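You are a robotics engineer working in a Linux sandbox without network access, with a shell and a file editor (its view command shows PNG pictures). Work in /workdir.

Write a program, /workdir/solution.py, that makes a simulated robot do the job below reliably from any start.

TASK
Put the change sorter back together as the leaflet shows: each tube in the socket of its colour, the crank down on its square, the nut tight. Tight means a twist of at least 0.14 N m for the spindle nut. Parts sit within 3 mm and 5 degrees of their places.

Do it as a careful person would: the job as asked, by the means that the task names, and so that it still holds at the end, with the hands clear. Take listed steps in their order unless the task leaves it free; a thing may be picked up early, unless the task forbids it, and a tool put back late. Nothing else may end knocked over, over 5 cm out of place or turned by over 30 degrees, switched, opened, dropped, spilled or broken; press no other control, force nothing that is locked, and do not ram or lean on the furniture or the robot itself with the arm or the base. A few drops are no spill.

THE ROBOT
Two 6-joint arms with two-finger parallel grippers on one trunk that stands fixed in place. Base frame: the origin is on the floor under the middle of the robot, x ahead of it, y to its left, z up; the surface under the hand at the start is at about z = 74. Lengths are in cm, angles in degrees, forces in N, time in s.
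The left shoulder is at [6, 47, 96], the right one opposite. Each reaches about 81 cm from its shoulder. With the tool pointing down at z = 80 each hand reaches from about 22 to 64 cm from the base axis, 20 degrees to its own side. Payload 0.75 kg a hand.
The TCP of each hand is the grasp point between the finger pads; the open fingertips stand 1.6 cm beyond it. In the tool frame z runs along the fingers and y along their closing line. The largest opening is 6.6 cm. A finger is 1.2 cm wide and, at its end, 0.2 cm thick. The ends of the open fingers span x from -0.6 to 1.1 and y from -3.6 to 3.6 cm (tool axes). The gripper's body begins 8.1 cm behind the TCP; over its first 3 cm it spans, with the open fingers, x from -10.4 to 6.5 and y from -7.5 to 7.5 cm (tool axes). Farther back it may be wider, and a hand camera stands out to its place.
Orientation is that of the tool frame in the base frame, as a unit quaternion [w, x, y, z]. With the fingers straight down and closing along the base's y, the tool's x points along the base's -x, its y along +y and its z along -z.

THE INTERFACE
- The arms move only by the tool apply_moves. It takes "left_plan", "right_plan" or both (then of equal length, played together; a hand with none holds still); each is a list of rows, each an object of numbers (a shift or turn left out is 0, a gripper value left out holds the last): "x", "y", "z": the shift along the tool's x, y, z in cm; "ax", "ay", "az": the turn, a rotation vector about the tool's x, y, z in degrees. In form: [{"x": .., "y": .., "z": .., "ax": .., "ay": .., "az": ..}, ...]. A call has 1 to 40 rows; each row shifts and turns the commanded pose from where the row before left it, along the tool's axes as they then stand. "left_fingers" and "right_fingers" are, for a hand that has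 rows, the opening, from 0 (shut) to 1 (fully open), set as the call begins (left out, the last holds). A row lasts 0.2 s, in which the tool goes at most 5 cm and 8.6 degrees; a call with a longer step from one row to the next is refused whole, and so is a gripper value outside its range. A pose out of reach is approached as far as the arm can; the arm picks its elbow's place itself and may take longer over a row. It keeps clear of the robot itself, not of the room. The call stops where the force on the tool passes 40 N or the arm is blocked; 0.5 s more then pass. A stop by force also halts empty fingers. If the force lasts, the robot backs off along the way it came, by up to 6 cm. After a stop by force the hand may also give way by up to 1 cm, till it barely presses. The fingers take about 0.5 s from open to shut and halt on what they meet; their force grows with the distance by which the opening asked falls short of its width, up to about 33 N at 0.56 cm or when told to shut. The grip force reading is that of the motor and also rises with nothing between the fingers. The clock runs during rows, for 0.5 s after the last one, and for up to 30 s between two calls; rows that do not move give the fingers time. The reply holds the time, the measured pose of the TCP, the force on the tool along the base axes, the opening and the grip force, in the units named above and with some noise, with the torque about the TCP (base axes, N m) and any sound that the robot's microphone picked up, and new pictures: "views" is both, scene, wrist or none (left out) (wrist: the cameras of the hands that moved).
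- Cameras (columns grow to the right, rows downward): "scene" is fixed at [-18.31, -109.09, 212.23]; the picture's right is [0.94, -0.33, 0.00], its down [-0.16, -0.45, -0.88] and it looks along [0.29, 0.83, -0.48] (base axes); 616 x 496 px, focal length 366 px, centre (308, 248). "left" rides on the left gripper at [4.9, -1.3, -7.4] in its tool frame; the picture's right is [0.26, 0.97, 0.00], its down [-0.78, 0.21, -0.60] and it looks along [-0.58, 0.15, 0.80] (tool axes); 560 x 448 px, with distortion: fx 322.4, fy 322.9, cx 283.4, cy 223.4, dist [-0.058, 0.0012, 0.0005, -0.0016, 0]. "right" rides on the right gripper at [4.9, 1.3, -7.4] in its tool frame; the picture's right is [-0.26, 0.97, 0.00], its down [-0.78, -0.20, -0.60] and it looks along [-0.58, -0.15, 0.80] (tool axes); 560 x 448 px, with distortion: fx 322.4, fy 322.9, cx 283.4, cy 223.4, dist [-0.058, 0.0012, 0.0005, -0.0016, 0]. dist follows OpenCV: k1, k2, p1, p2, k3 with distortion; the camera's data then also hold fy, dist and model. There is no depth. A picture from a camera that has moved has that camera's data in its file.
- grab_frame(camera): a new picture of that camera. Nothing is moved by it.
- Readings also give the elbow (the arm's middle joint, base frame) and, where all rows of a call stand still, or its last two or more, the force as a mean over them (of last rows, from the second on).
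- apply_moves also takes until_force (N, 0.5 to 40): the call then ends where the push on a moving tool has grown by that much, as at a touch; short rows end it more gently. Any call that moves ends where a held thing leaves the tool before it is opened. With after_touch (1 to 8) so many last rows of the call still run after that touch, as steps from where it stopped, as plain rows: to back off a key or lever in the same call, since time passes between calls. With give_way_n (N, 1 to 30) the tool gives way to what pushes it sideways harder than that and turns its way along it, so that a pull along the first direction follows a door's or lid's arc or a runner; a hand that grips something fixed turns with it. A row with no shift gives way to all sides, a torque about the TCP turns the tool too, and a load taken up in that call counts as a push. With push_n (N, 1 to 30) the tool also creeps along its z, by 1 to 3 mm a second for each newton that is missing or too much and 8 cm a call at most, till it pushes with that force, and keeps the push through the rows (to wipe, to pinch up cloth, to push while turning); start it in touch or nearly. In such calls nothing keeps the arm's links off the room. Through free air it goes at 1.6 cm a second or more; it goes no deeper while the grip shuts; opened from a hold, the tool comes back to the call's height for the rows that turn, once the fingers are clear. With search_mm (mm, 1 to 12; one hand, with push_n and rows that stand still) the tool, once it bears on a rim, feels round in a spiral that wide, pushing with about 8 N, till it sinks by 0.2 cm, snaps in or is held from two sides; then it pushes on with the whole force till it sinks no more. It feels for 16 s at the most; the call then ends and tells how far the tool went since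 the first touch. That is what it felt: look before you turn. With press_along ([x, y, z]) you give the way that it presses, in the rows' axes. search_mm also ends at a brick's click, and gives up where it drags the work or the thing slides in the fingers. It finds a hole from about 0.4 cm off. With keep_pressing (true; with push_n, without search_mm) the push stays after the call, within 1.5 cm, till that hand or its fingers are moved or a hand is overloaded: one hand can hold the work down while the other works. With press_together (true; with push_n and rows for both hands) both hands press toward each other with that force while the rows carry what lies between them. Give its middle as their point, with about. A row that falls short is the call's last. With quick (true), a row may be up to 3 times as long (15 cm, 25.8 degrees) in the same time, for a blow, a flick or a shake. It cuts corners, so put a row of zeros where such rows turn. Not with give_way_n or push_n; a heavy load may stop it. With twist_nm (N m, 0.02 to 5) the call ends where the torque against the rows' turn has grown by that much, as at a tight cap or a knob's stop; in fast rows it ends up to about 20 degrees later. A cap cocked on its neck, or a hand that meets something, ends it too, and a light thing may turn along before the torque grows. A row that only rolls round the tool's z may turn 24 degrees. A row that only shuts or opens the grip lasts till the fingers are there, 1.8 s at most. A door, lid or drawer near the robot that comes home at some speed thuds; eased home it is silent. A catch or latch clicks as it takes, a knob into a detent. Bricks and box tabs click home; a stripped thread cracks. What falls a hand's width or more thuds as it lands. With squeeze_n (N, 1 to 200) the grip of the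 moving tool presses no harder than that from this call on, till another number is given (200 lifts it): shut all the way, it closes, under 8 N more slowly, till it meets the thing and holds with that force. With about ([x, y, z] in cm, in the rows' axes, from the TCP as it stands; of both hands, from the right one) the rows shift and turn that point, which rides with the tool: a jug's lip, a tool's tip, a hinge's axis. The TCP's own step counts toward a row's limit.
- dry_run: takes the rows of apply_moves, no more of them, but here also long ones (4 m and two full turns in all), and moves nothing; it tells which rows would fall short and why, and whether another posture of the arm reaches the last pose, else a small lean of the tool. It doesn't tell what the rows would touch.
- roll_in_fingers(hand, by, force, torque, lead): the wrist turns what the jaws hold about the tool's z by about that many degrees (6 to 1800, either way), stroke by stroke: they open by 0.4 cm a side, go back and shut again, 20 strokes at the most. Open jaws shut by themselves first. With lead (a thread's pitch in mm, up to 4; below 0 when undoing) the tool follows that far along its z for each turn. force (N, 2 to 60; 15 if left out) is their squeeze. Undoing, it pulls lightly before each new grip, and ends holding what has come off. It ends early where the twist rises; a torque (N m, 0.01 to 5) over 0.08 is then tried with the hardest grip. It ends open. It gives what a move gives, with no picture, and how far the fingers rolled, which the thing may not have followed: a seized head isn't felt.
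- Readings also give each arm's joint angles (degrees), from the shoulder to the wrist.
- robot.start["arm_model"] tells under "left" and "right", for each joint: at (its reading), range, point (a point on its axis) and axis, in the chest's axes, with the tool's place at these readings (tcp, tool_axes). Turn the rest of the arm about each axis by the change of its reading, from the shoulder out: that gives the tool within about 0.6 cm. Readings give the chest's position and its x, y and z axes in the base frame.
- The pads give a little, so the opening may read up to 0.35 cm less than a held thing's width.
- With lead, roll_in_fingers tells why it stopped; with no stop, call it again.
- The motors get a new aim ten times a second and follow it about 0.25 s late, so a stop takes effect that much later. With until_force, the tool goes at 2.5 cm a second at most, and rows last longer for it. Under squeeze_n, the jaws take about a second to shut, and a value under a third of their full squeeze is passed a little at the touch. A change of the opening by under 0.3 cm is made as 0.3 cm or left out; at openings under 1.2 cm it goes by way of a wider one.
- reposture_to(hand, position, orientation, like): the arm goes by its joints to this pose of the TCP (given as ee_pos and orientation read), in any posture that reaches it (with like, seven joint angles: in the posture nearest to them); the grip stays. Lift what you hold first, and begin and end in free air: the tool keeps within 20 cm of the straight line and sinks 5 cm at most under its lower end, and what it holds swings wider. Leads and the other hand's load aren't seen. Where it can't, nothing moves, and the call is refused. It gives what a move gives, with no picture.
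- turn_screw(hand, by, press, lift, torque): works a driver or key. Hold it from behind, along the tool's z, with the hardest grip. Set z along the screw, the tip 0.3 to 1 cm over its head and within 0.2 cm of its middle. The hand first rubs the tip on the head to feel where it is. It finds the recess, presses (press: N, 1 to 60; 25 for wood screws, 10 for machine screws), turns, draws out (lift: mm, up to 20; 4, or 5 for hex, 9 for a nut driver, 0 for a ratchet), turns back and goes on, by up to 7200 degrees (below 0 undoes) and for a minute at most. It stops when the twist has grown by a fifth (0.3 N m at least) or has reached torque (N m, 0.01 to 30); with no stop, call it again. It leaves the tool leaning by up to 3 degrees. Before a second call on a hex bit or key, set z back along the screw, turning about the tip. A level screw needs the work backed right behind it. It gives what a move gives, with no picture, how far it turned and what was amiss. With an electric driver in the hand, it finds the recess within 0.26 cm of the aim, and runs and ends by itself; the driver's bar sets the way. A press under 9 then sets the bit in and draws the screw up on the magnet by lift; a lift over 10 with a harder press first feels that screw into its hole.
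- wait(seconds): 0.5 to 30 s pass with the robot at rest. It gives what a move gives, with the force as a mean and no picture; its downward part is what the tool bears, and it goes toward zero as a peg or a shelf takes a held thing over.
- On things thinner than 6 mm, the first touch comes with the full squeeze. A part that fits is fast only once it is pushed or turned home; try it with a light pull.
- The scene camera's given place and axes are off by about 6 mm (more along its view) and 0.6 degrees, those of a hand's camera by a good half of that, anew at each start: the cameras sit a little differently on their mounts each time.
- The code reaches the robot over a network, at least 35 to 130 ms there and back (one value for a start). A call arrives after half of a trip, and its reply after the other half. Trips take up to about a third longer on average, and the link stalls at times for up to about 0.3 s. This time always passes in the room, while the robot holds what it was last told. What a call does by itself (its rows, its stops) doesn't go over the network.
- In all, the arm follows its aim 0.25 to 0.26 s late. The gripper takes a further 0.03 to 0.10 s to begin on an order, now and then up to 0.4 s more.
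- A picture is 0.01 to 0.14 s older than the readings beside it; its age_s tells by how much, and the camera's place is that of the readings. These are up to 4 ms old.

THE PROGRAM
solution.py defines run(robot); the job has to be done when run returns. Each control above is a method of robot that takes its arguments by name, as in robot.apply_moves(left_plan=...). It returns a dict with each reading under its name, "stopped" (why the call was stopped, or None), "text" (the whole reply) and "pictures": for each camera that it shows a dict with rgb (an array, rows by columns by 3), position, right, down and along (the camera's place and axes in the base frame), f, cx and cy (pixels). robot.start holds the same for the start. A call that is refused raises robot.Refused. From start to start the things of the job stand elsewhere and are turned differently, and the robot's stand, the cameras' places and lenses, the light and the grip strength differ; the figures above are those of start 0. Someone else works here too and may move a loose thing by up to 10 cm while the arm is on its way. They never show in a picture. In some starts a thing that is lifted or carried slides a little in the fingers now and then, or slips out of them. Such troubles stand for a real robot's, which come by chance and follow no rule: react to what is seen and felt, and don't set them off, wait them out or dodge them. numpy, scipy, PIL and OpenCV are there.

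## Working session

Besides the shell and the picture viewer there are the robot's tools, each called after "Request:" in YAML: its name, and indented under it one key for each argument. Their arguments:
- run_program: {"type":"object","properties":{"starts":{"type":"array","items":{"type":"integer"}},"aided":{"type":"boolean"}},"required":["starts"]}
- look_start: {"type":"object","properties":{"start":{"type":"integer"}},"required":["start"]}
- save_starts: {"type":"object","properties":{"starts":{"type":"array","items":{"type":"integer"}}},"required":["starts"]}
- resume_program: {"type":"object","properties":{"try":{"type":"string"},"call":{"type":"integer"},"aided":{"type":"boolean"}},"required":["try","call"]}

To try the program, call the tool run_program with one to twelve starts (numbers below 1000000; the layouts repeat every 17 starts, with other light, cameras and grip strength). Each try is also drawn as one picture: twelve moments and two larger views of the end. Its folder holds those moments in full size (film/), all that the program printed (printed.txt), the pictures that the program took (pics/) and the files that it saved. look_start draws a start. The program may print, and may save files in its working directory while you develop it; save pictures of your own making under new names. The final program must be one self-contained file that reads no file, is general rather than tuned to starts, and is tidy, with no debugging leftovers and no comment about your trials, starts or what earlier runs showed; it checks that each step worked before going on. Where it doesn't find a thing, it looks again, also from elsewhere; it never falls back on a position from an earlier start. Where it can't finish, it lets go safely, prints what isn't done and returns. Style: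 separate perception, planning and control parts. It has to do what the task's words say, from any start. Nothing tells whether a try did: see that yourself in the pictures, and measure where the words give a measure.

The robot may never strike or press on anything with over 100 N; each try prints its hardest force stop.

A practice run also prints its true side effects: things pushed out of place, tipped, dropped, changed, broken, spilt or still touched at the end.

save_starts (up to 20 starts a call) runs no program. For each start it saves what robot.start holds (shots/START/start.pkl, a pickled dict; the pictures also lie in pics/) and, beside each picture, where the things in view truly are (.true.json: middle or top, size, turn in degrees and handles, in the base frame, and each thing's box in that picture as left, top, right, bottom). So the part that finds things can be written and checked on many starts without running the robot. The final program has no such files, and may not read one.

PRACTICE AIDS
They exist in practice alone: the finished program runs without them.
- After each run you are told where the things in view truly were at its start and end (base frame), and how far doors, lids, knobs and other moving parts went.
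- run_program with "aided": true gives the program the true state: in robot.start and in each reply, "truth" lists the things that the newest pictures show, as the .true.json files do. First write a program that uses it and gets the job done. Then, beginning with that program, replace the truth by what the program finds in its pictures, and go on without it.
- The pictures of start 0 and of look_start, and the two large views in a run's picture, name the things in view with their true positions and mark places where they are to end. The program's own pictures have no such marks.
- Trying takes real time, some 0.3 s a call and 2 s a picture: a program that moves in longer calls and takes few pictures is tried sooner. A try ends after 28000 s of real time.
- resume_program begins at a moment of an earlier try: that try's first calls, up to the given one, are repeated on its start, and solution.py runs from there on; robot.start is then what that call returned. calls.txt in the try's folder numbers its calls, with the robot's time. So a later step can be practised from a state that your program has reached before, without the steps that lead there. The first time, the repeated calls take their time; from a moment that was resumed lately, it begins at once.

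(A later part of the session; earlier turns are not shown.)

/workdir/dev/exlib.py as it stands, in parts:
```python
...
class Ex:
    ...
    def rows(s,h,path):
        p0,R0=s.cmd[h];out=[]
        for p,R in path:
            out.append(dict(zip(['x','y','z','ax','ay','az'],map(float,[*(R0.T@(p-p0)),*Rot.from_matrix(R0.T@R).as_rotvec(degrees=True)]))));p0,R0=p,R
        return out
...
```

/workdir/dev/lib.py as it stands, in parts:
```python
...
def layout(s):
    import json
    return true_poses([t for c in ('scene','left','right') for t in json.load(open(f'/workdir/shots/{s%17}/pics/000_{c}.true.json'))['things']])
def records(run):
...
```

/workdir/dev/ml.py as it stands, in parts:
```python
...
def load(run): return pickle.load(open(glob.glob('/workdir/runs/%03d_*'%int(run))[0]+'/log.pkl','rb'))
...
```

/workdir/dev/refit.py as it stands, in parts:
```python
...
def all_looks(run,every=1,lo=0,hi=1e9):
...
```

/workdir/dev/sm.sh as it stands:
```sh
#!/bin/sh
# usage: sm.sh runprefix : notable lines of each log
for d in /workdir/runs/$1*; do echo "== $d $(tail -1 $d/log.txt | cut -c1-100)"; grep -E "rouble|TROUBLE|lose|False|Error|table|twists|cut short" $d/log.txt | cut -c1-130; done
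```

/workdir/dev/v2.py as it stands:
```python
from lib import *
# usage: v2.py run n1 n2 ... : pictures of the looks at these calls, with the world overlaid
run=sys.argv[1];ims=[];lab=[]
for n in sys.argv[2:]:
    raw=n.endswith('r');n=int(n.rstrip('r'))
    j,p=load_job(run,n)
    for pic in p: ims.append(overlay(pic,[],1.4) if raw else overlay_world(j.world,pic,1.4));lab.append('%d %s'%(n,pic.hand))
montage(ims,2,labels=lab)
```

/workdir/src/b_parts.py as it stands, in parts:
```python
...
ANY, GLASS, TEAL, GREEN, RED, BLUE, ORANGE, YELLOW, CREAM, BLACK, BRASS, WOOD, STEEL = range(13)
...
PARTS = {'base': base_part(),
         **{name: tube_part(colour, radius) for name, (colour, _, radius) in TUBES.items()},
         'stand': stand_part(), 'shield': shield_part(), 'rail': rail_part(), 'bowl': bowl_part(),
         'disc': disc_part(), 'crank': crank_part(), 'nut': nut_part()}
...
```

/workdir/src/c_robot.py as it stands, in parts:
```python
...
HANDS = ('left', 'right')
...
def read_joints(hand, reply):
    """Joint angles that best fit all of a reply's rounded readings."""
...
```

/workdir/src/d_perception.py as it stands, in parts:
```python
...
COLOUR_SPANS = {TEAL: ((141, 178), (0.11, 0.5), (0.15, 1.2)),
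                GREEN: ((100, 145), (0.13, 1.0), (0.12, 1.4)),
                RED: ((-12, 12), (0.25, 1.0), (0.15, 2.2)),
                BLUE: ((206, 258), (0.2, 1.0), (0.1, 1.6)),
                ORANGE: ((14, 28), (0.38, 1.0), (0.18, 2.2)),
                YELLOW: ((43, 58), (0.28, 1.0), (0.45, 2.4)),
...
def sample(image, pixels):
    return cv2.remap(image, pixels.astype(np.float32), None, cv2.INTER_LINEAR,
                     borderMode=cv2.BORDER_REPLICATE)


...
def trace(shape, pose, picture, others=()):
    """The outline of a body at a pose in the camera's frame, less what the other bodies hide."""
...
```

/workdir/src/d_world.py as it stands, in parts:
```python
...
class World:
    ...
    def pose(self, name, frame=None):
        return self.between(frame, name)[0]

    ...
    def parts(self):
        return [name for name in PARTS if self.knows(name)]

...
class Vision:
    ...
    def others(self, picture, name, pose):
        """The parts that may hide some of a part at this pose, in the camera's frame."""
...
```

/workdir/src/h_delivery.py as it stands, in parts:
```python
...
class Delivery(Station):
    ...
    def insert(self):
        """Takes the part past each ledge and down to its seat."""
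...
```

```bash
cd /workdir; dev/sm.sh 031; cat runs/031*/printed.txt
```

```text
== /workdir/runs/031_start51 415  974 UNDONE ['disc', 'crank']
179  396 trouble in seat the bowl jams
180  399 trouble the bowl jams
220  477 landed disc 0 [0.27 -0.41 6.79 | -0.5 0.8 -1.1] -0.03 False
378  898 twists 15 [0.15 0.1  0.22 0.13 0.13 0.15 0.2  0.09] [0.06 0.07 0.04 0.06 0.04 0.03 0.05 0.08]
391  924 twists 24 [0.14 0.21 0.2  0.07 0.18 0.27 0.23 0.1 ] [0.06 0.07 0.04 0.06 0.04 0.03 0.05 0.08]
403  942 stroke cut short the left arm was stopped (stopped in row 5 (left hand): the held thing left the tool; the commanded pose
405  950 twists 200 [0.27 0.42 0.27 0.13 0.3  0.54 0.39  nan] [0.06 0.07 0.04 0.06 0.04 0.03 0.05 0.08]
== /workdir/runs/031_start53  63  170 UNDONE ['quarter tube', 'dime tube', 'nickel tube', 'penny tube', 'shield', 'rail', 'bowl',
== /workdir/runs/031_start55 390  871 UNDONE ['shield', 'rail', 'nut']
120  266 landed shield 0 [-0.14 0.11 7.71 | -0.2 0.7 -0.3] -0.06 False
126  274 landed shield 1 [-0.26 0.02 7.59 | -0.2 1.3 0.3] -0.18 False
155  329 landed rail 0 [-0.00 0.23 1.25 | 0.8 -0.6 -0.2] -0.01 False
236  497 landed crank 0 [0.04 -0.12 0.63 | -1.1 -0.2 -0.3] -0.17 False
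276  586 trouble the right arm was stopped (stopped in row 34 (right hand): the force on the tool passed its limit at 40 N (the re
280  592 trouble the right arm was stopped (stopped in row 5 (right hand): the force on the tool passed its limit at 40 N (the rea
343  767 stroke cut short the right arm was stopped (stopped in row 6 (right hand): the held thing left the tool; the commanded po
353  791 stroke cut short the right arm was stopped (stopped in row 5 (right hand): the held thing left the tool; the commanded po
359  801 stroke cut short the right arm was stopped (stopped in row 6 (right hand): the held thing left the tool; the commanded po
378  859 trouble the nut is not on the spindle
== /workdir/runs/031_start57 549 1256 UNDONE []
216  480 trouble in seat the right hand cannot reach far enough
217  482 trouble the right hand cannot reach far enough
224  496 trouble in seat the right hand cannot reach far enough
225  498 trouble the right hand cannot reach far enough
231  506 trouble in seat the right hand cannot reach far enough
232  508 trouble the right hand cannot reach far enough
261  575 trouble in seat the right hand cannot reach far enough
262  578 trouble the right hand cannot reach far enough
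341  776 stroke cut short the right arm was stopped (stopped in row 14 (right hand): the held thing left the tool; the commanded p
347  789 trouble the right arm was stopped (stopped in row 3 (right hand): the held thing left the tool; the commanded pose is now
384  869 twists 15 [0.   0.04 0.06 0.08] [0.07 0.   0.03 0.02]
408  922 twists 15 [-0.06 -0.01  0.03  0.08] [0.07 0.   0.03 0.02]
427  968 stroke cut short the right arm was stopped (stopped in row 12 (right hand): the held thing left the tool; the commanded p
514 1188 twists 15 [0.21 0.04 0.1  0.17] [0.07 0.   0.03 0.02]
522 1202 twists 24 [0.22 0.09 0.18 0.03] [0.07 0.   0.03 0.02]
530 1216 twists 200 [0.04 0.12 0.27 0.02] [0.07 0.   0.03 0.02]
539 1231 twists 200 [0.16 0.09 0.42 0.14] [0.07 0.   0.03 0.02]
== /workdir/runs/031_start60 438 1065 UNDONE []
 10   25 lose dime tube
233  548 landed crank 0 [-0.03 -0.15 0.83 | -0.3 -0.4 -0.2] 0.03 False
239  558 landed crank 1 [0.13 -0.12 0.82 | -0.1 -0.5 -0.5] 0.02 False
245  567 landed crank 2 [0.24 -0.18 0.81 | -0.1 -0.5 -0.2] 0.01 False
251  576 landed crank 3 [0.11 -0.23 0.82 | -0.1 -0.7 -1.5] 0.02 False
403  993 stroke cut short the left arm was stopped (stopped in row 3 (left hand): the held thing left the tool; the commanded pose
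405  999 twists 15 [0.16 0.10 0.13 | 6.3 0.6 nan] [0.09 0.06 0.01 | 3.4 5.2 4.0]
416 1020 twists 24 [0.15 0.18 0.14 | -8.6 6.9 0.6] [0.09 0.06 0.01 | 3.4 5.2 4.0]
426 1034 stroke cut short the left arm was stopped (stopped in row 4 (left hand): the held thing left the tool; the commanded pose
428 1040 twists 200 [0.17 0.36 0.29 | 4.0 16.0 nan] [0.09 0.06 0.01 | 3.4 5.2 4.0]
== /workdir/runs/031_start62 322  718 UNDONE ['shield', 'crank', 'nut']
181  414 landed bowl 0 [0.05 0.14 7.20 | 0.4 0.5 -0.4] -0.05 False
186  422 landed bowl 1 [-0.09 0.06 7.56 | 0.5 1.1 0.2] 0.31 False
192  431 landed bowl 2 [-0.03 0.02 7.51 | 0.6 0.7 0.7] 0.26 False
198  439 landed bowl 3 [-0.15 0.20 7.50 | 0.3 0.9 -0.5] 0.25 False
211  460 landed bowl 0 [-0.04 0.09 0.25 | 2.9 0.9 0.6] -0.44 False
258  545 trouble the right arm was stopped (stopped in row 9 (right hand): the held thing left the tool; the commanded pose is now
260  546 lose crank
== /workdir/runs/031_start63 
153  348 trouble the base is not where it was
155  350 lose base
    return min(seats, key=lambda seat: seat_costs(linkage, [grasp], shift(z=obstacles.table), seat, obstacles).min())
ValueError: min() iterable argument is empty
== /workdir/runs/031_start64 
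 35   85 landed quarter tube 0 [-0.28 0.03 1.12 | -0.1 0.8 -0.2] 0.09 False
 37   88 trouble in seat the base is not where it was
 38   89 trouble the base is not where it was
 40   91 lose base
166  377 pick bowl right 1.45 lean 0 tip 0 table
168  394 trouble the bowl is not where it was
170  396 pick bowl right 1.45 lean 0 tip 0 table
172  407 trouble the bowl is not where it was
174  409 lose bowl
256  574 pick nut right 6.62 lean 25 tip 0 table
265  611 station nut table right 0.81 0
288  673 trouble the base is not where it was
290  676 lose base
    return min(seats, key=lambda seat: seat_costs(linkage, [grasp], shift(z=obstacles.table), seat, obstacles).min())
ValueError: min() iterable argument is empty
Stopped: not found: nickel tube.
Stopped: the right hand cannot reach far enough.
While clearing the hands: the right hand cannot reach far enough.
While clearing the hands: the right hand cannot reach far enough.
While clearing the hands: the right hand cannot reach far enough.
Stopped: not found: crank.
Stopped: not found: base, quarter tube, dime tube, nickel tube, penny tube, shield.
Stopped: not found: base, quarter tube, dime tube, nickel tube, penny tube, shield, rail, bowl, disc, crank.
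```

```bash
cd /workdir; grep -E "^(14[5-9]|15[0-9]|16[0-9]) " runs/031_start63/looks.txt | cut -c1-250; echo; grep -E "^( 3[0-9]| 4[0-9]|28[0-9]|29[0-9]) " runs/031_start64/looks.txt | cut -c1-250; python3 dev/v2.py 031_start63 151 153
```

```text
148 l:rail 0.26/0.62/1.00
151 l:rail 0.25/0.64/1.00 r:base 0.81/0.56/0.37! r:quar 0.59/0.68/0.95 r:dime 0.67/0.90/0.34 r:nick 0.47/0.76/0.30 r:penn 0.64/0.44/0.30! r:shie 0.33/0.64/0.90 r:rail 0.98/0.71/0.36
153 l:rail 0.25/0.65/1.00 r:base 0.80/0.56/0.38! r:quar 0.55/0.70/0.81 r:dime 0.67/0.90/0.07! r:nick 0.48/0.70/0.25! r:penn 0.64/0.35/0.21! r:shie 0.33/0.66/0.94 r:rail 0.97/0.55/0.74
158 l:bowl 0.57/0.71/0.98 l:stan 0.34/0.59/0.91 l:rail 0.25/0.50/0.90 l:nut 1.00/0.71/1.00 l:cran 1.00/0.65/1.00
160 l:bowl 0.27/0.64/0.97 l:stan 0.72/0.67/0.99 l:rail 0.25/0.66/0.90 l:nut 1.00/0.72/0.99 l:cran 1.00/0.64/1.00
162 l:stan 0.73/0.64/0.99 l:rail 0.25/0.62/0.92 l:nut 1.00/0.72/1.00 l:cran 0.87/0.64/1.00
165 l:stan 1.00/0.60/0.96 l:rail 0.25/0.62/1.00 l:nut 0.51/0.83/1.00 l:cran 0.28/0.67/1.00
167 l:bowl 0.22/0.62/0.98 l:stan 0.84/0.60/0.95 l:rail 0.24/0.65/1.00 l:nut 1.00/0.71/1.00 l:cran 1.00/0.64/1.00
169 l:stan 1.00/0.60/0.96 l:rail 0.25/0.65/1.00

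 31 l:bowl 0.36/0.67/0.81 l:quar 0.79/0.76/0.98 l:nut 0.96/0.67/1.00 r:base 0.60/0.64/0.44 r:quar 0.71/0.80/0.90 r:nut 0.13/0.72/1.00
 35 l:bowl 0.22/0.59/0.77 l:quar 0.79/0.71/0.98 l:nut 1.00/0.68/1.00 r:base 0.58/0.63/0.42! r:quar 0.71/0.78/0.90 r:nut 0.13/0.69/1.00
 37 l:bowl 0.34/0.71/0.91 l:quar 0.78/0.74/0.91 l:nut 0.86/0.70/1.00 r:base 0.60/0.64/0.41! r:quar 0.73/0.81/0.93 r:nut 0.13/0.71/1.00
 43 l:stan 0.96/0.58/0.96 l:quar 0.75/0.76/0.84 l:dime 0.92/0.56/0.96 l:shie 0.93/0.74/0.73 l:rail 1.00/0.76/0.94 l:cran 0.33/0.71/0.60
 45 l:quar 0.74/0.85/0.84 l:nick 1.00/0.77/0.89 l:penn 1.00/0.70/1.00 l:rail 0.13/0.80/1.00
 47 l:stan 0.52/0.62/0.95 l:quar 0.76/0.69/0.81 l:shie 0.65/0.82/0.44 l:rail 0.58/0.75/0.91 l:cran 0.98/0.65/0.99
283 l:nut 0.83/0.75/0.99
286 l:bowl 0.27/0.77/0.99 l:stan 0.68/0.60/0.94 l:disc 0.27/0.60/0.81 l:nut 0.83/0.72/1.00 l:cran 0.84/0.67/0.86 r:base 0.57/0.56/0.42! r:bowl 0.88/0.76/0.87 r:stan 0.42/0.72/0.94 r:disc 0.29/0.52/0.44! r:quar 0.20/0.35/0.75! r:nick 0.19/0.40/0.26! r
288 l:bowl 0.23/0.72/1.00 l:stan 0.44/0.53/0.81 l:disc 0.29/0.59/0.70 l:nut 0.82/0.71/0.98 l:cran 0.76/0.65/0.97 r:base 0.57/0.54/0.42! r:bowl 0.88/0.75/0.84 r:stan 0.42/0.71/0.94 r:disc 0.29/0.51/0.41! r:quar 0.35/0.67/1.00 r:nick 0.18/0.35/0.08! r:
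293 l:nut 0.83/0.74/0.94
295 l:nut 0.82/0.76/0.95
297 l:stan 0.14/0.71/0.99 l:nut 0.82/0.75/0.99
```

View /workdir/v/a.png

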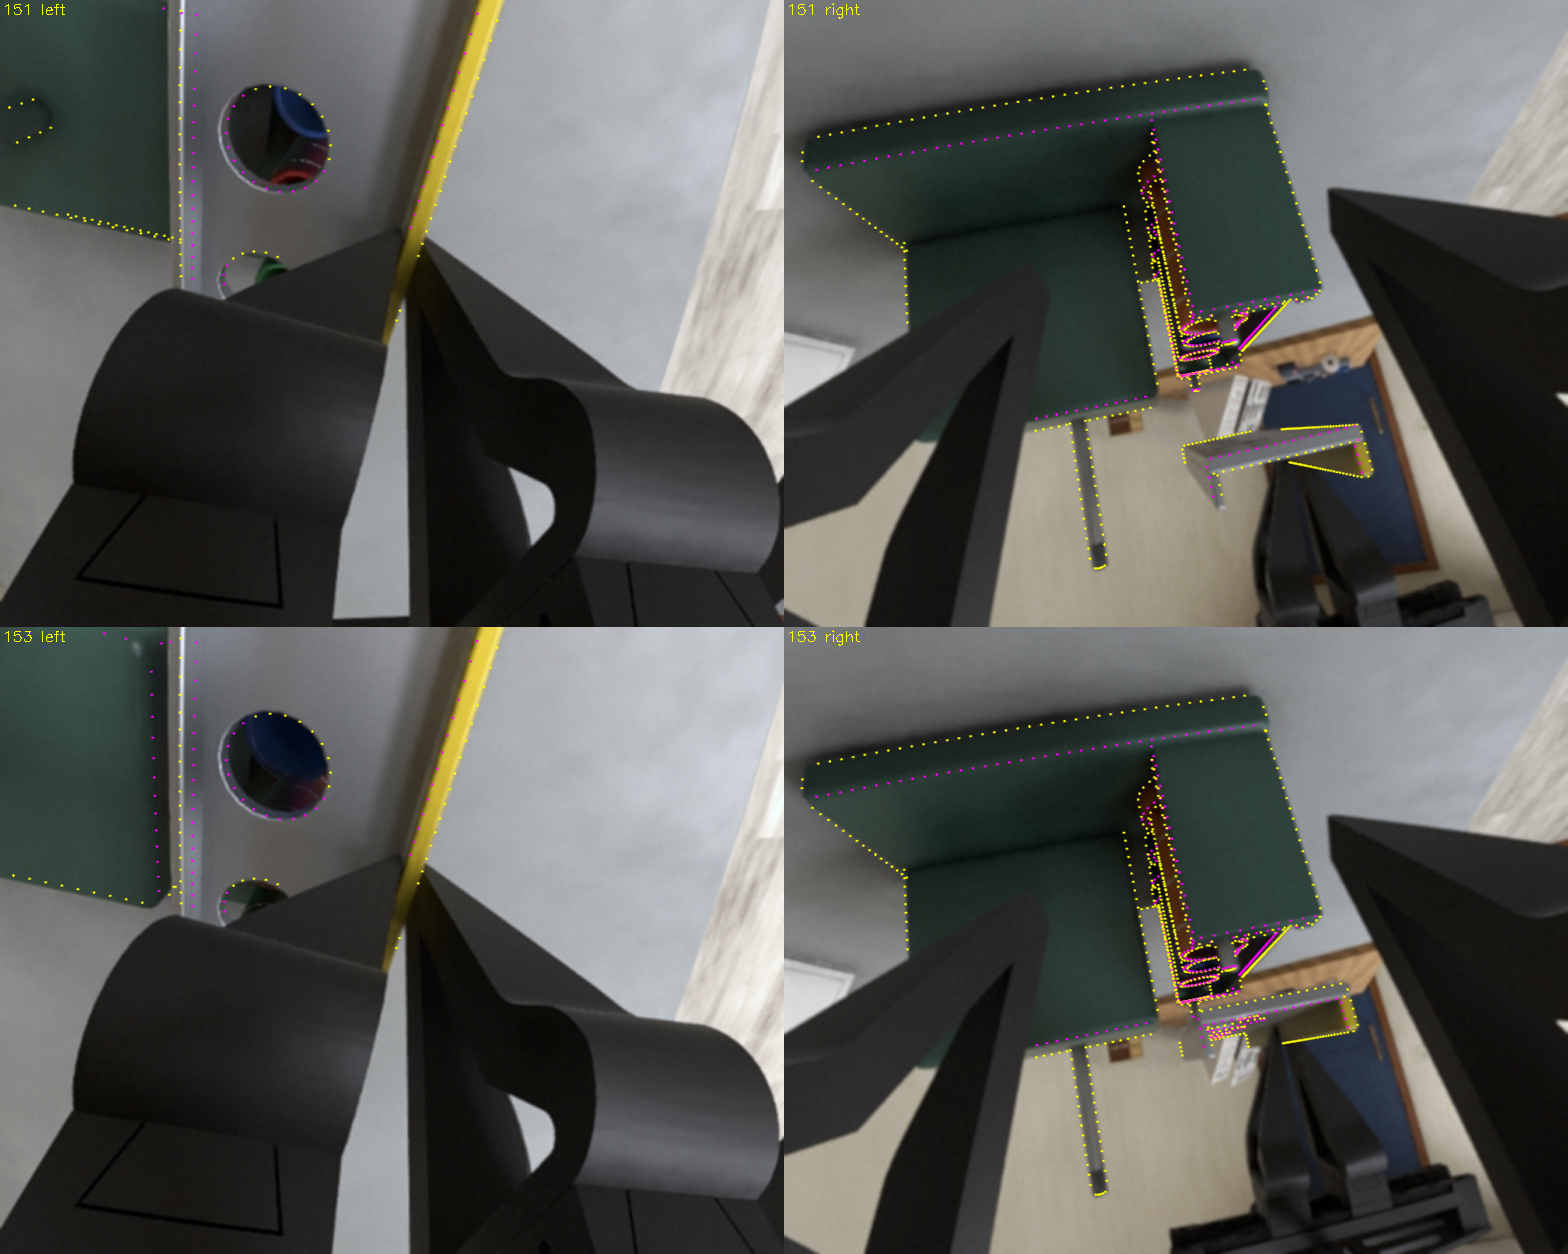

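```bash
cd /workdir && cat > dev/c2.py <<'E'
from refit import *
# HSV inside well-fitted rims, per run, hand and colour
names='ANY GLASS TEAL GREEN RED BLUE ORANGE YELLOW CREAM BLACK BRASS WOOD STEEL'.split();D={}
for run in sorted(glob.glob('/workdir/runs/031*')+glob.glob('/workdir/runs/025*')):
    for n,j,pics in all_looks(run,3):
        w=j.world
        for p in pics:
            for name in w.parts():
                T=w.pose(name,p.hand+' camera')
                if np.linalg.norm(T[:3,3])>55 or j.bench.vision.misses[name] and name!='base': continue
                t=trace(PARTS[name].shape,T,p,j.bench.vision.others(p,name,T))
                if t.shown<.4: continue
                hsv=sample(p.hsv,(t.pixels-2.5*t.normals)[None])[0]
                for c in set(t.colours)&set(COLOUR_SPANS): D.setdefault((int(c),run[-2:],p.hand[0]),[]).append(hsv[t.colours==c])
pickle.dump(D,open('/workdir/dev/hsv2.pkl','wb'))
E
timeout 550 python3 dev/c2.py; cat > dev/c3.py <<'E'
from lib import *
names='ANY GLASS TEAL GREEN RED BLUE ORANGE YELLOW CREAM BLACK BRASS WOOD STEEL'.split()
D=pickle.load(open('/workdir/dev/hsv2.pkl','rb'))
for c in COLOUR_SPANS:
    if sys.argv[1:] and names[c] not in sys.argv: continue
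    lo,hi=np.array(COLOUR_SPANS[c]).T;print(names[c],COLOUR_SPANS[c]);rows=[]
    for k in sorted(D):
        if k[0]==c:
            X=np.vstack(D[k])
            if len(X)<300: continue
            q=np.percentile(X,[15,50,85],axis=0);rows.append((((X>=lo)&(X<=hi)).all(1).mean(),k[1]+k[2],q))
    for f,k,q in sorted(rows,key=lambda r:r[0])[:4]: print('  ',k,'%.2f'%f,'H',q[:,0].round(),'S',q[:,1],'V',q[:,2])
    print('   median share %.2f'%np.median([r[0] for r in rows]))
E
python3 dev/c3.py
```

```text
TEAL ((141, 178), (0.11, 0.5), (0.15, 1.2))
   55r 0.59 H [109. 150. 164.] S [0.1  0.17 0.28] V [0.3  0.42 0.81]
   64r 0.63 H [124. 154. 168.] S [0.1  0.2  0.27] V [0.3  0.46 0.76]
   63r 0.66 H [134. 157. 164.] S [0.11 0.22 0.29] V [0.33 0.49 0.7 ]
   37l 0.69 H [134. 152. 161.] S [0.13 0.22 0.27] V [0.37 0.53 0.65]
   median share 0.72
GREEN ((100, 145), (0.13, 1.0), (0.12, 1.4))
   64r 0.68 H [109. 134. 152.] S [0.1  0.39 0.49] V [0.34 0.54 0.68]
   55l 0.74 H [125. 133. 146.] S [0.13 0.38 0.49] V [0.36 0.48 0.67]
   42r 0.76 H [127. 133. 137.] S [0.11 0.42 0.5 ] V [0.37 0.59 0.71]
   55r 0.77 H [111. 127. 135.] S [0.19 0.4  0.53] V [0.14 0.22 0.5 ]
   median share 0.84
RED ((-12, 12), (0.25, 1.0), (0.15, 2.2))
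   55r 0.80 H [0. 3. 9.] S [0.35 0.54 0.64] V [0.28 0.66 1.06]
   42r 0.86 H [1. 3. 4.] S [0.38 0.62 0.69] V [0.54 0.73 0.93]
   55l 0.86 H [1. 4. 6.] S [0.4  0.63 0.7 ] V [0.53 0.75 1.01]
   41l 0.87 H [1. 4. 8.] S [0.44 0.61 0.72] V [0.47 0.67 1.01]
   median share 0.91
BLUE ((206, 258), (0.2, 1.0), (0.1, 1.6))
   42l 0.70 H [222. 224. 227.] S [0.17 0.32 0.61] V [0.45 0.68 0.92]
   51l 0.77 H [215. 223. 226.] S [0.22 0.41 0.64] V [0.43 0.67 0.97]
   64r 0.82 H [217. 225. 231.] S [0.24 0.47 0.62] V [0.26 0.67 0.92]
   60r 0.83 H [221. 224. 230.] S [0.2  0.4  0.62] V [0.39 0.64 0.84]
   median share 0.86
ORANGE ((14, 28), (0.38, 1.0), (0.18, 2.2))
   42l 0.51 H [17. 20. 24.] S [0.19 0.45 0.72] V [0.52 0.85 1.12]
   55l 0.63 H [16. 21. 25.] S [0.16 0.51 0.72] V [0.47 0.74 1.33]
   57r 0.68 H [ 20.  23. 157.] S [0.2  0.59 0.75] V [0.58 0.76 1.18]
   60r 0.73 H [19. 23. 28.] S [0.36 0.61 0.75] V [0.3  0.78 1.06]
   median share 0.86
YELLOW ((43, 58), (0.28, 1.0), (0.45, 2.4))
   37r 0.91 H [49. 52. 53.] S [0.58 0.64 0.68] V [0.72 1.06 1.23]
   60l 0.95 H [48. 51. 52.] S [0.49 0.57 0.63] V [0.93 1.14 1.35]
   63r 0.95 H [49. 50. 51.] S [0.49 0.54 0.66] V [1.11 1.25 1.4 ]
   64l 0.98 H [49. 50. 51.] S [0.48 0.6  0.66] V [1.18 1.55 1.77]
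   median share 0.99
CREAM ((32, 60), (0.09, 0.32), (0.45, 1.9))
   51l 0.78 H [45. 50. 64.] S [0.09 0.14 0.21] V [0.84 1.15 1.54]
   51r 0.86 H [41. 44. 53.] S [0.15 0.23 0.29] V [0.61 0.87 1.23]
   60l 0.87 H [43. 46. 51.] S [0.12 0.16 0.22] V [0.69 0.98 1.22]
   37r 0.87 H [43. 49. 56.] S [0.12 0.17 0.22] V [0.72 1.07 1.31]
   median share 0.94
BLACK ((-60, 300), (0.0, 0.3), (0.0, 0.58))
   64l 0.82 H [30. 38. 55.] S [0.03 0.19 0.3 ] V [0.23 0.42 0.53]
   51l 0.83 H [ 32.  46. 217.] S [0.02 0.07 0.21] V [0.21 0.32 0.44]
   42l 0.85 H [ 27. 171. 231.] S [0.02 0.04 0.09] V [0.21 0.31 0.53]
   37l 0.90 H [26. 34. 45.] S [0.04 0.17 0.24] V [0.18 0.31 0.42]
   median share 0.95
BRASS ((34, 60), (0.34, 1.0), (0.3, 2.4))
   60r 0.86 H [38. 40. 41.] S [0.45 0.6  0.66] V [0.56 0.82 1.01]
   57r 0.90 H [37. 40. 42.] S [0.38 0.58 0.67] V [0.54 0.79 1.07]
   41l 0.94 H [41. 43. 46.] S [0.49 0.57 0.65] V [0.56 1.27 1.69]
   51l 0.98 H [40. 42. 44.] S [0.53 0.6  0.68] V [0.54 0.81 1.31]
   median share 0.99
WOOD ((26, 35), (0.27, 0.62), (0.5, 1.8))
   63r 0.84 H [30. 31. 32.] S [0.3  0.47 0.53] V [0.62 0.81 0.94]
   57l 0.85 H [30. 31. 33.] S [0.3  0.46 0.5 ] V [0.62 1.   1.18]
   37r 0.86 H [31. 32. 34.] S [0.36 0.47 0.54] V [0.68 0.96 1.05]
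   57r 0.88 H [28. 30. 31.] S [0.34 0.47 0.54] V [0.79 1.01 1.16]
   median share 0.94
```

```bash
cd /workdir && python3 - <<'E'
import sys;sys.path.insert(0,'dev')
from lib import *
for n in PARTS:
    X=np.array([layout(s)[n][:2,3] for s in range(17) if n in layout(s)]);print(n,len(X),X.min(0),X.max(0))
print(layout(2)['nickel tube'][:2,3],layout(6).get('nickel tube',np.eye(4))[:2,3])
E
cut -c1-200 runs/031_start53/looks.txt | head -12; python3 dev/v2.py 031_start53 5r 7r 10r 12r 14r 16r 30r 50r; python3 -c "
import cv2;i=cv2.imread('/workdir/v/a.png');cv2.imwrite('/workdir/v/a.png',cv2.resize(i,None,fx=.55,fy=.55,interpolation=cv2.INTER_AREA))"
```

```text
base 17 [36.8 -5.1] [56.8 13.2]
quarter tube 17 [28.8  2.6] [66.2 43.5]
dime tube 17 [ 28.9 -10.4] [61.8 54.4]
nickel tube 17 [21.4  0.4] [79.7 43.1]
penny tube 17 [ 30.2 -16.4] [53.  41.6]
stand 17 [46.4 17.5] [72.1 43.4]
shield 17 [46.3 17.5] [72.1 43.4]
rail 17 [35.5  1.6] [50.3 41.3]
bowl 17 [ 41.41 -38.29] [60.37 -3.51]
disc 17 [ 33.8 -46.1] [ 60.9 -14.6]
crank 17 [ 26.04 -42.5 ] [43.16 16.54]
nut 17 [ 28.9 -40.7] [58.4 -4.5]
[21.4 16.9] [79.7 30.6]
  3 r:base 0.46/0.39/0.77!
  6 l:base 0.26/0.54/0.79 l:quar 1.00/0.64/1.00 l:dime 1.00/0.72/0.84 l:penn 1.00/0.56/1.00 l:shie 0.96/0.82/0.70 l:rail 0.25/0.46/1.00
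  8 l:base 0.81/0.64/0.88 l:stan 0.70/0.60/0.95 l:quar 1.00/0.54/0.99 l:dime 1.00/0.70/1.00 l:penn 1.00/0.58/1.00 l:shie 0.68/0.73/0.51 l:rail 1.00/0.74/0.96
 10 l:stan 0.63/0.62/0.99 l:dime 1.00/0.73/1.00 l:penn 1.00/0.69/1.00 l:shie 0.67/0.91/0.40 l:rail 0.97/0.49/1.00
 13 r:base 0.35/0.69/0.81 r:bowl 1.00/0.84/0.99 r:disc 1.00/0.68/0.95
 15 r:base 0.57/0.63/0.82 r:bowl 1.00/0.80/0.98 r:disc 1.00/0.73/0.91 r:cran 0.56/0.72/1.00
 17 r:base 0.30/0.69/0.60 r:bowl 0.90/0.83/0.97 r:nut 1.00/0.76/1.00 r:cran 1.00/0.78/1.00
 20 l:base 0.27/0.50/0.87 l:stan 0.47/0.48/0.98 l:quar 1.00/0.68/1.00 l:dime 0.86/0.68/0.99 l:penn 1.00/0.70/1.00 l:shie 0.39/0.67/1.00 l:rail 1.00/0.77/1.00
 22 l:stan 0.96/0.51/0.98 l:quar 1.00/0.69/1.00 l:dime 0.60/0.61/0.96 l:penn 1.00/0.74/1.00 l:shie 0.96/0.73/0.90 l:rail 0.29/0.82/1.00
 24 l:base 0.43/0.59/0.69 l:stan 0.34/0.64/0.97 l:quar 0.23/0.73/1.00 l:penn 1.00/0.60/1.00 l:shie 0.53/0.84/0.96
 27 r:base 0.59/0.67/0.93 r:bowl 1.00/0.83/0.98 r:disc 1.00/0.75/0.94 r:quar 1.00/0.65/1.00 r:cran 0.97/0.78/1.00
 29 r:bowl 0.49/0.84/0.98 r:disc 1.00/0.81/0.98 r:nut 1.00/0.78/1.00 r:cran 1.00/0.69/1.00
```

View /workdir/v/a.png

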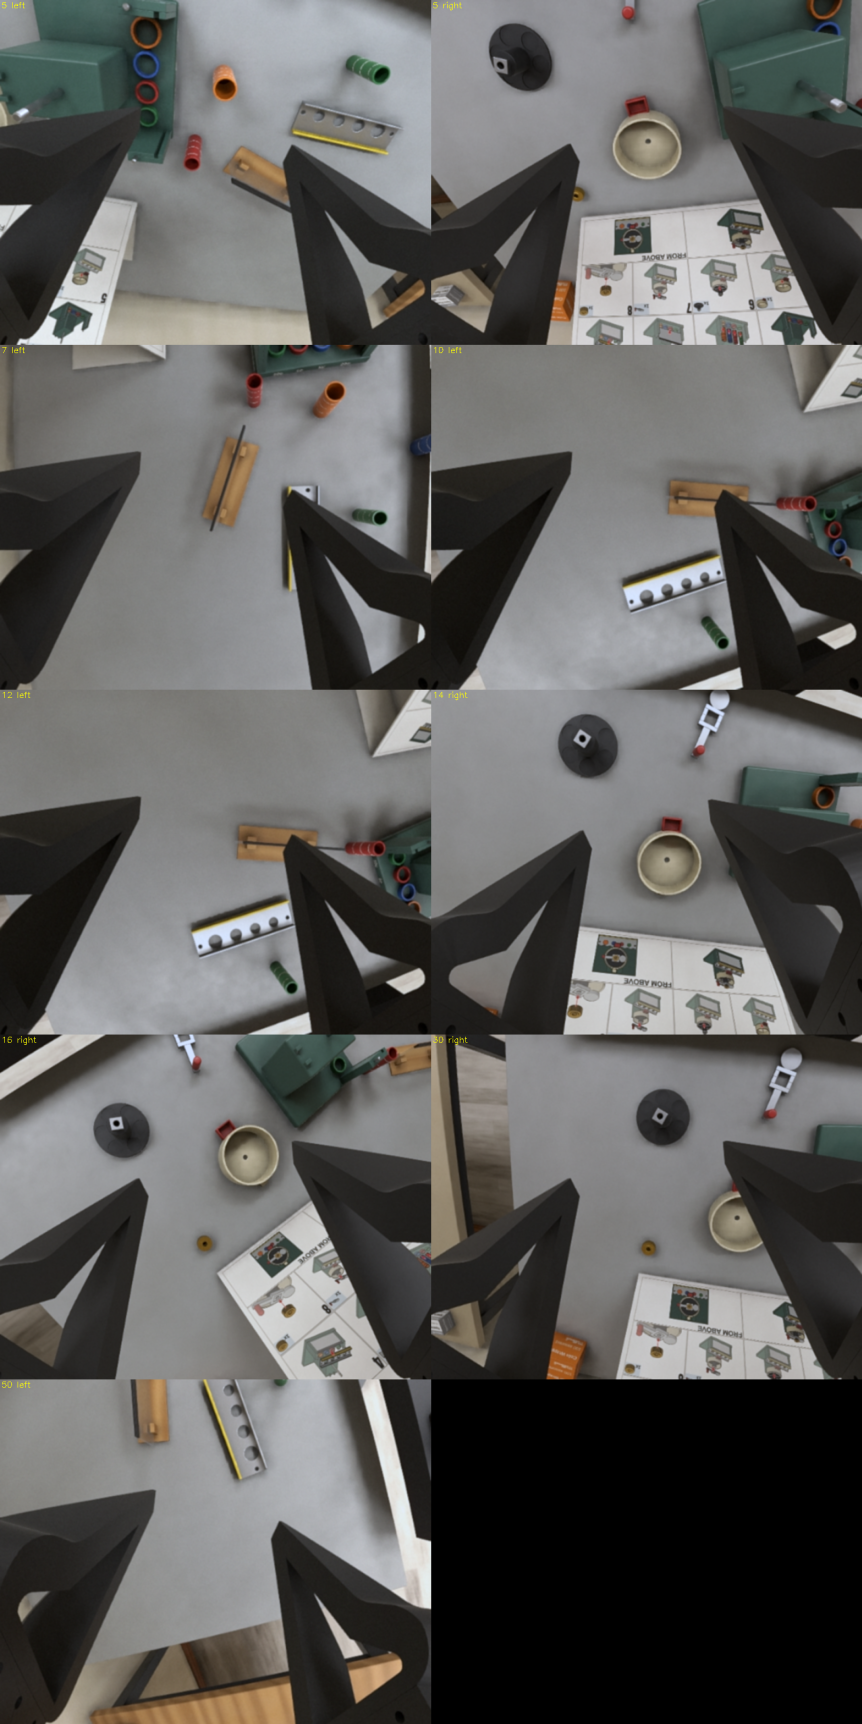

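```bash
cd /workdir && sed -n '/done crank/,$p' runs/031_start55/log.txt | cut -c1-250; grep -E "^(27[0-9]|28[0-9]) " runs/031_start55/looks.txt | cut -c1-250; cat > dev/calls.py <<'E'
from lib import *
# usage: calls.py run lo hi
n=0;lo,hi=map(int,sys.argv[2:4])
for x in records(sys.argv[1]):
    if x[0] in('note','start'): continue
    n+=1
    if lo<=n<=hi:
        r=x[2];hs=[h for h in HANDS if h+'_plan' in x[1] or x[1].get('hand')==h]
        print(n,x[0][:6],'%.0f'%r['clock'],{k:v for k,v in x[1].items() if k.endswith('fingers') or k=='squeeze_n' or k=='views'},*['%s n%d %s F%s w%.2f q%s'%(h[0],len(x[1].get(h+'_plan',[])),r[h+'_ee_pos'],r[h+'_force'],r[h+'_gripper_width'],read_joints(h,r).round()) for h in hs[:1 if 'views' in x[1] else 2]],(r['stopped'] or '')[:60],[l for l in r['text'].split('\n') if 'sound' in l])
E
python3 dev/calls.py 031_start55 268 292
```

```text
246  513 CHECKPOINT done crank
246  513 pick nut right 7.70 lean 35 tip 0 base
253  526 grip nut 2.62 2.80 [0.03 0.00 -0.04 | 0.0 0.2 0.0]
255  528 station nut base right 5.93 135.00
261  552 CHECKPOINT hover nut
263  555 aimed nut [-0.03 0.09 0.99 | -0.1 0.1 0.1]
265  558 landed nut 0 [0.06 0.01 -0.02 | 0.1 -0.1 0.1] -0.45 True
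266  560 home nut [0.05 0.04 -0.03 | 0.0 -0.1 -0.1]
270  569 pulled [-0.06 -0.03 -0.05 | 0.4 0.6 -135.0]
274  575 released nut True [0.04 0.03 -0.07 | 0.1 0.6 0.0] True
274  575 station nut base right 5.93 135.00
276  586 trouble the right arm was stopped (stopped in row 34 (right hand): the force on the tool passed its limit at 40 N (the readings are from after the stop); the commanded pose is now the measured one)
278  587 station nut base right 5.93 135.00
280  592 trouble the right arm was stopped (stopped in row 5 (right hand): the force on the tool passed its limit at 40 N (the readings are from after the stop); the commanded pose is now the measured one)
282  593 station nut base right 5.93 135.00
302  651 strokes 3 0 0.57 0
317  694 strokes 3 0 0.45 0
330  733 strokes 3 0 0.29 0
343  767 stroke cut short the right arm was stopped (stopped in row 6 (right hand): the held thing left the tool; the commanded pose is now the measured one)
346  772 strokes 3 0 0.20 0
353  791 stroke cut short the right arm was stopped (stopped in row 5 (right hand): the held thing left the tool; the commanded pose is now the measured one)
359  801 stroke cut short the right arm was stopped (stopped in row 6 (right hand): the held thing left the tool; the commanded pose is now the measured one)
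362  805 strokes 3 0 0.14 0
378  859 trouble the nut is not on the spindle
390  871 UNDONE ['shield', 'rail', 'nut']
270 l:base 0.55/0.44/0.71 l:bowl 0.68/0.71/0.98 l:disc 0.19/0.46/0.99 l:dime 0.20/0.35/0.05! l:nick 0.18/0.48/0.13! l:penn 0.20/0.29/0.03! l:shie 0.41/0.81/1.00 l:rail 0.90/0.70/1.00 l:nut 0.57/0.70/0.96 l:cran 0.69/0.57/1.00 r:bowl 0.18/0.57/0.97 r:
274 l:base 0.56/0.43/0.72 l:bowl 0.68/0.70/0.98 l:disc 0.21/0.35/0.96! l:dime 0.20/0.41/0.00! l:nick 0.18/0.43/0.06! l:penn 0.20/0.32/0.02! l:shie 0.41/0.80/1.00 l:rail 0.90/0.71/1.00 l:nut 1.00/0.74/0.97 l:cran 0.70/0.54/1.00 r:bowl 0.25/0.66/0.97 r
284 l:base 0.54/0.43/0.73 l:bowl 0.68/0.72/0.98 l:disc 0.21/0.41/0.89! l:dime 0.20/0.39/0.02! l:nick 0.18/0.46/0.07! l:penn 0.20/0.31/0.01! l:shie 0.41/0.80/1.00 l:rail 0.90/0.70/1.00 l:nut 1.00/0.74/0.99 l:cran 0.72/0.55/1.00 r:base 0.17/0.39/0.30! 
286 l:base 0.53/0.42/0.72 l:bowl 0.68/0.72/0.98 l:disc 0.20/0.42/0.94! l:dime 0.20/0.31/0.00! l:nick 0.18/0.46/0.06! l:penn 0.20/0.34/0.01! l:shie 0.41/0.80/1.00 l:rail 0.91/0.61/0.96 l:nut 1.00/0.61/0.86 l:cran 0.72/0.56/1.00 r:bowl 0.30/0.70/0.67 r
268 apply_ 566 {} r n24 [45.96, -0.04, 94.51] F[-1.5, -4.0, 0.7] w2.67 q[ 59.  50.  38. -31.  80.  78.]  []
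269 apply_ 568 {} r n4 [45.89, -0.07, 94.59] F[-3.6, -10.2, -9.2] w2.70 q[ 59.  51.  37. -31.  81.  77.]  []
270 apply_ 569 {'views': 'wrist'} l n1 [37.03, 17.04, 90.47] F[0.1, -0.6, 0.3] w6.60 q[ -21.   19.  130. -104.   60.   30.]  []
271 apply_ 570 {} r n3 [45.96, -0.03, 94.6] F[1.7, 0.1, 0.5] w2.67 q[ 59.  51.  38. -31.  80.  78.]  []
272 apply_ 572 {'right_fingers': 0.5257575757575759} r n3 [45.82, -0.08, 94.55] F[-2.2, -4.7, -1.4] w3.48 q[ 59.  51.  38. -30.  81.  78.]  []
273 apply_ 574 {} r n10 [41.99, 1.38, 100.59] F[0.3, -0.1, 0.0] w3.48 q[ 63.  51.  26. -30.  92.  74.]  []
274 apply_ 575 {'views': 'wrist'} l n1 [37.03, 17.04, 90.49] F[0.2, 0.0, -0.5] w6.60 q[ -21.   19.  130. -104.   60.   30.]  []
275 apply_ 585 {'right_fingers': 0.6363636363636365} r n34 [48.5, -4.63, 98.36] F[-2.3, -1.4, -3.8] w4.17 q[ 33.  56.  23.  39.  96. -75.] stopped in row 34 (right hand): the force on the tool passed []
276 repost 586 {} r n0 [48.72, -4.58, 97.5] F[7.6, 4.6, 0.7] w4.17 q[ 33.  56.  24.  38.  94. -75.]  []
277 apply_ 586 {} l n1 [37.02, 17.03, 90.55] F[-0.2, -0.2, -0.3] w6.60 q[ -21.   19.  130. -104.   60.   30.]  []
278 apply_ 587 {} r n1 [48.58, -4.73, 98.8] F[-7.4, -4.6, -1.7] w4.17 q[ 33.  55.  22.  38.  96. -75.]  []
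279 apply_ 591 {'right_fingers': 0.6363636363636365} r n5 [48.48, -4.61, 99.41] F[8.2, 5.5, 0.5] w4.17 q[ 33.  55.  22.  39.  96. -76.] stopped in row 5 (right hand): the force on the tool passed  []
280 repost 592 {} r n0 [48.67, -4.53, 98.69] F[10.1, 5.4, 0.7] w4.17 q[ 33.  55.  24.  39.  95. -76.]  []
281 apply_ 592 {} l n1 [37.01, 17.03, 90.56] F[0.8, 0.1, -0.6] w6.60 q[ -21.   19.  130. -104.   60.   30.]  []
282 apply_ 593 {} r n1 [48.62, -4.56, 98.66] F[9.8, 5.9, 1.3] w4.17 q[ 33.  55.  24.  39.  94. -76.]  []
283 apply_ 596 {'right_fingers': 0.6363636363636365} r n5 [48.85, -4.26, 101.12] F[2.4, 2.2, -1.5] w4.17 q[ 33.  54.  21.  39.  94. -77.]  []
284 apply_ 602 {'views': 'wrist'} l n1 [37.01, 17.03, 90.57] F[0.0, -0.1, 0.2] w6.60 q[ -21.   19.  130. -104.   60.   30.]  []
285 apply_ 604 {} r n5 [48.07, -1.52, 99.81] F[1.3, 1.7, 1.8] w4.17 q[ 36.  51.  30.  38.  86. -79.]  []
286 apply_ 605 {'views': 'wrist'} l n1 [37.01, 17.03, 90.58] F[-0.2, -0.1, -0.1] w6.60 q[ -21.   19.  130. -104.   60.   30.]  []
287 apply_ 607 {} r n5 [47.08, -0.78, 95.33] F[-5.0, -2.8, -2.6] w4.17 q[ 37.  52.  36.  38.  82. -81.]  []
288 apply_ 608 {} r n3 [47.1, -0.79, 96.4] F[-5.0, -2.5, -0.5] w4.17 q[ 37.  51.  35.  38.  83. -81.]  []
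289 apply_ 611 {'right_fingers': 0.0, 'squeeze_n': 3} r n3 [47.11, -0.74, 95.83] F[4.6, 3.2, 0.2] w2.77 q[ 37.  52.  36.  38.  82. -81.]  []
290 apply_ 615 {} r n20 [45.69, 0.01, 94.48] F[-4.4, -10.1, -0.7] w2.75 q[ 59.  50.  39. -31.  80.  78.]  []
291 apply_ 617 {'right_fingers': 0.6363636363636365} r n3 [45.7, 0.09, 94.76] F[-4.7, -8.9, -2.2] w4.15 q[ 59.  50.  38. -31.  80.  78.]  []
292 apply_ 622 {} r n21 [47.09, -0.8, 96.6] F[-8.7, -6.3, -2.4] w4.15 q[ 37.  51.  36.  38.  82. -81.]  []
```

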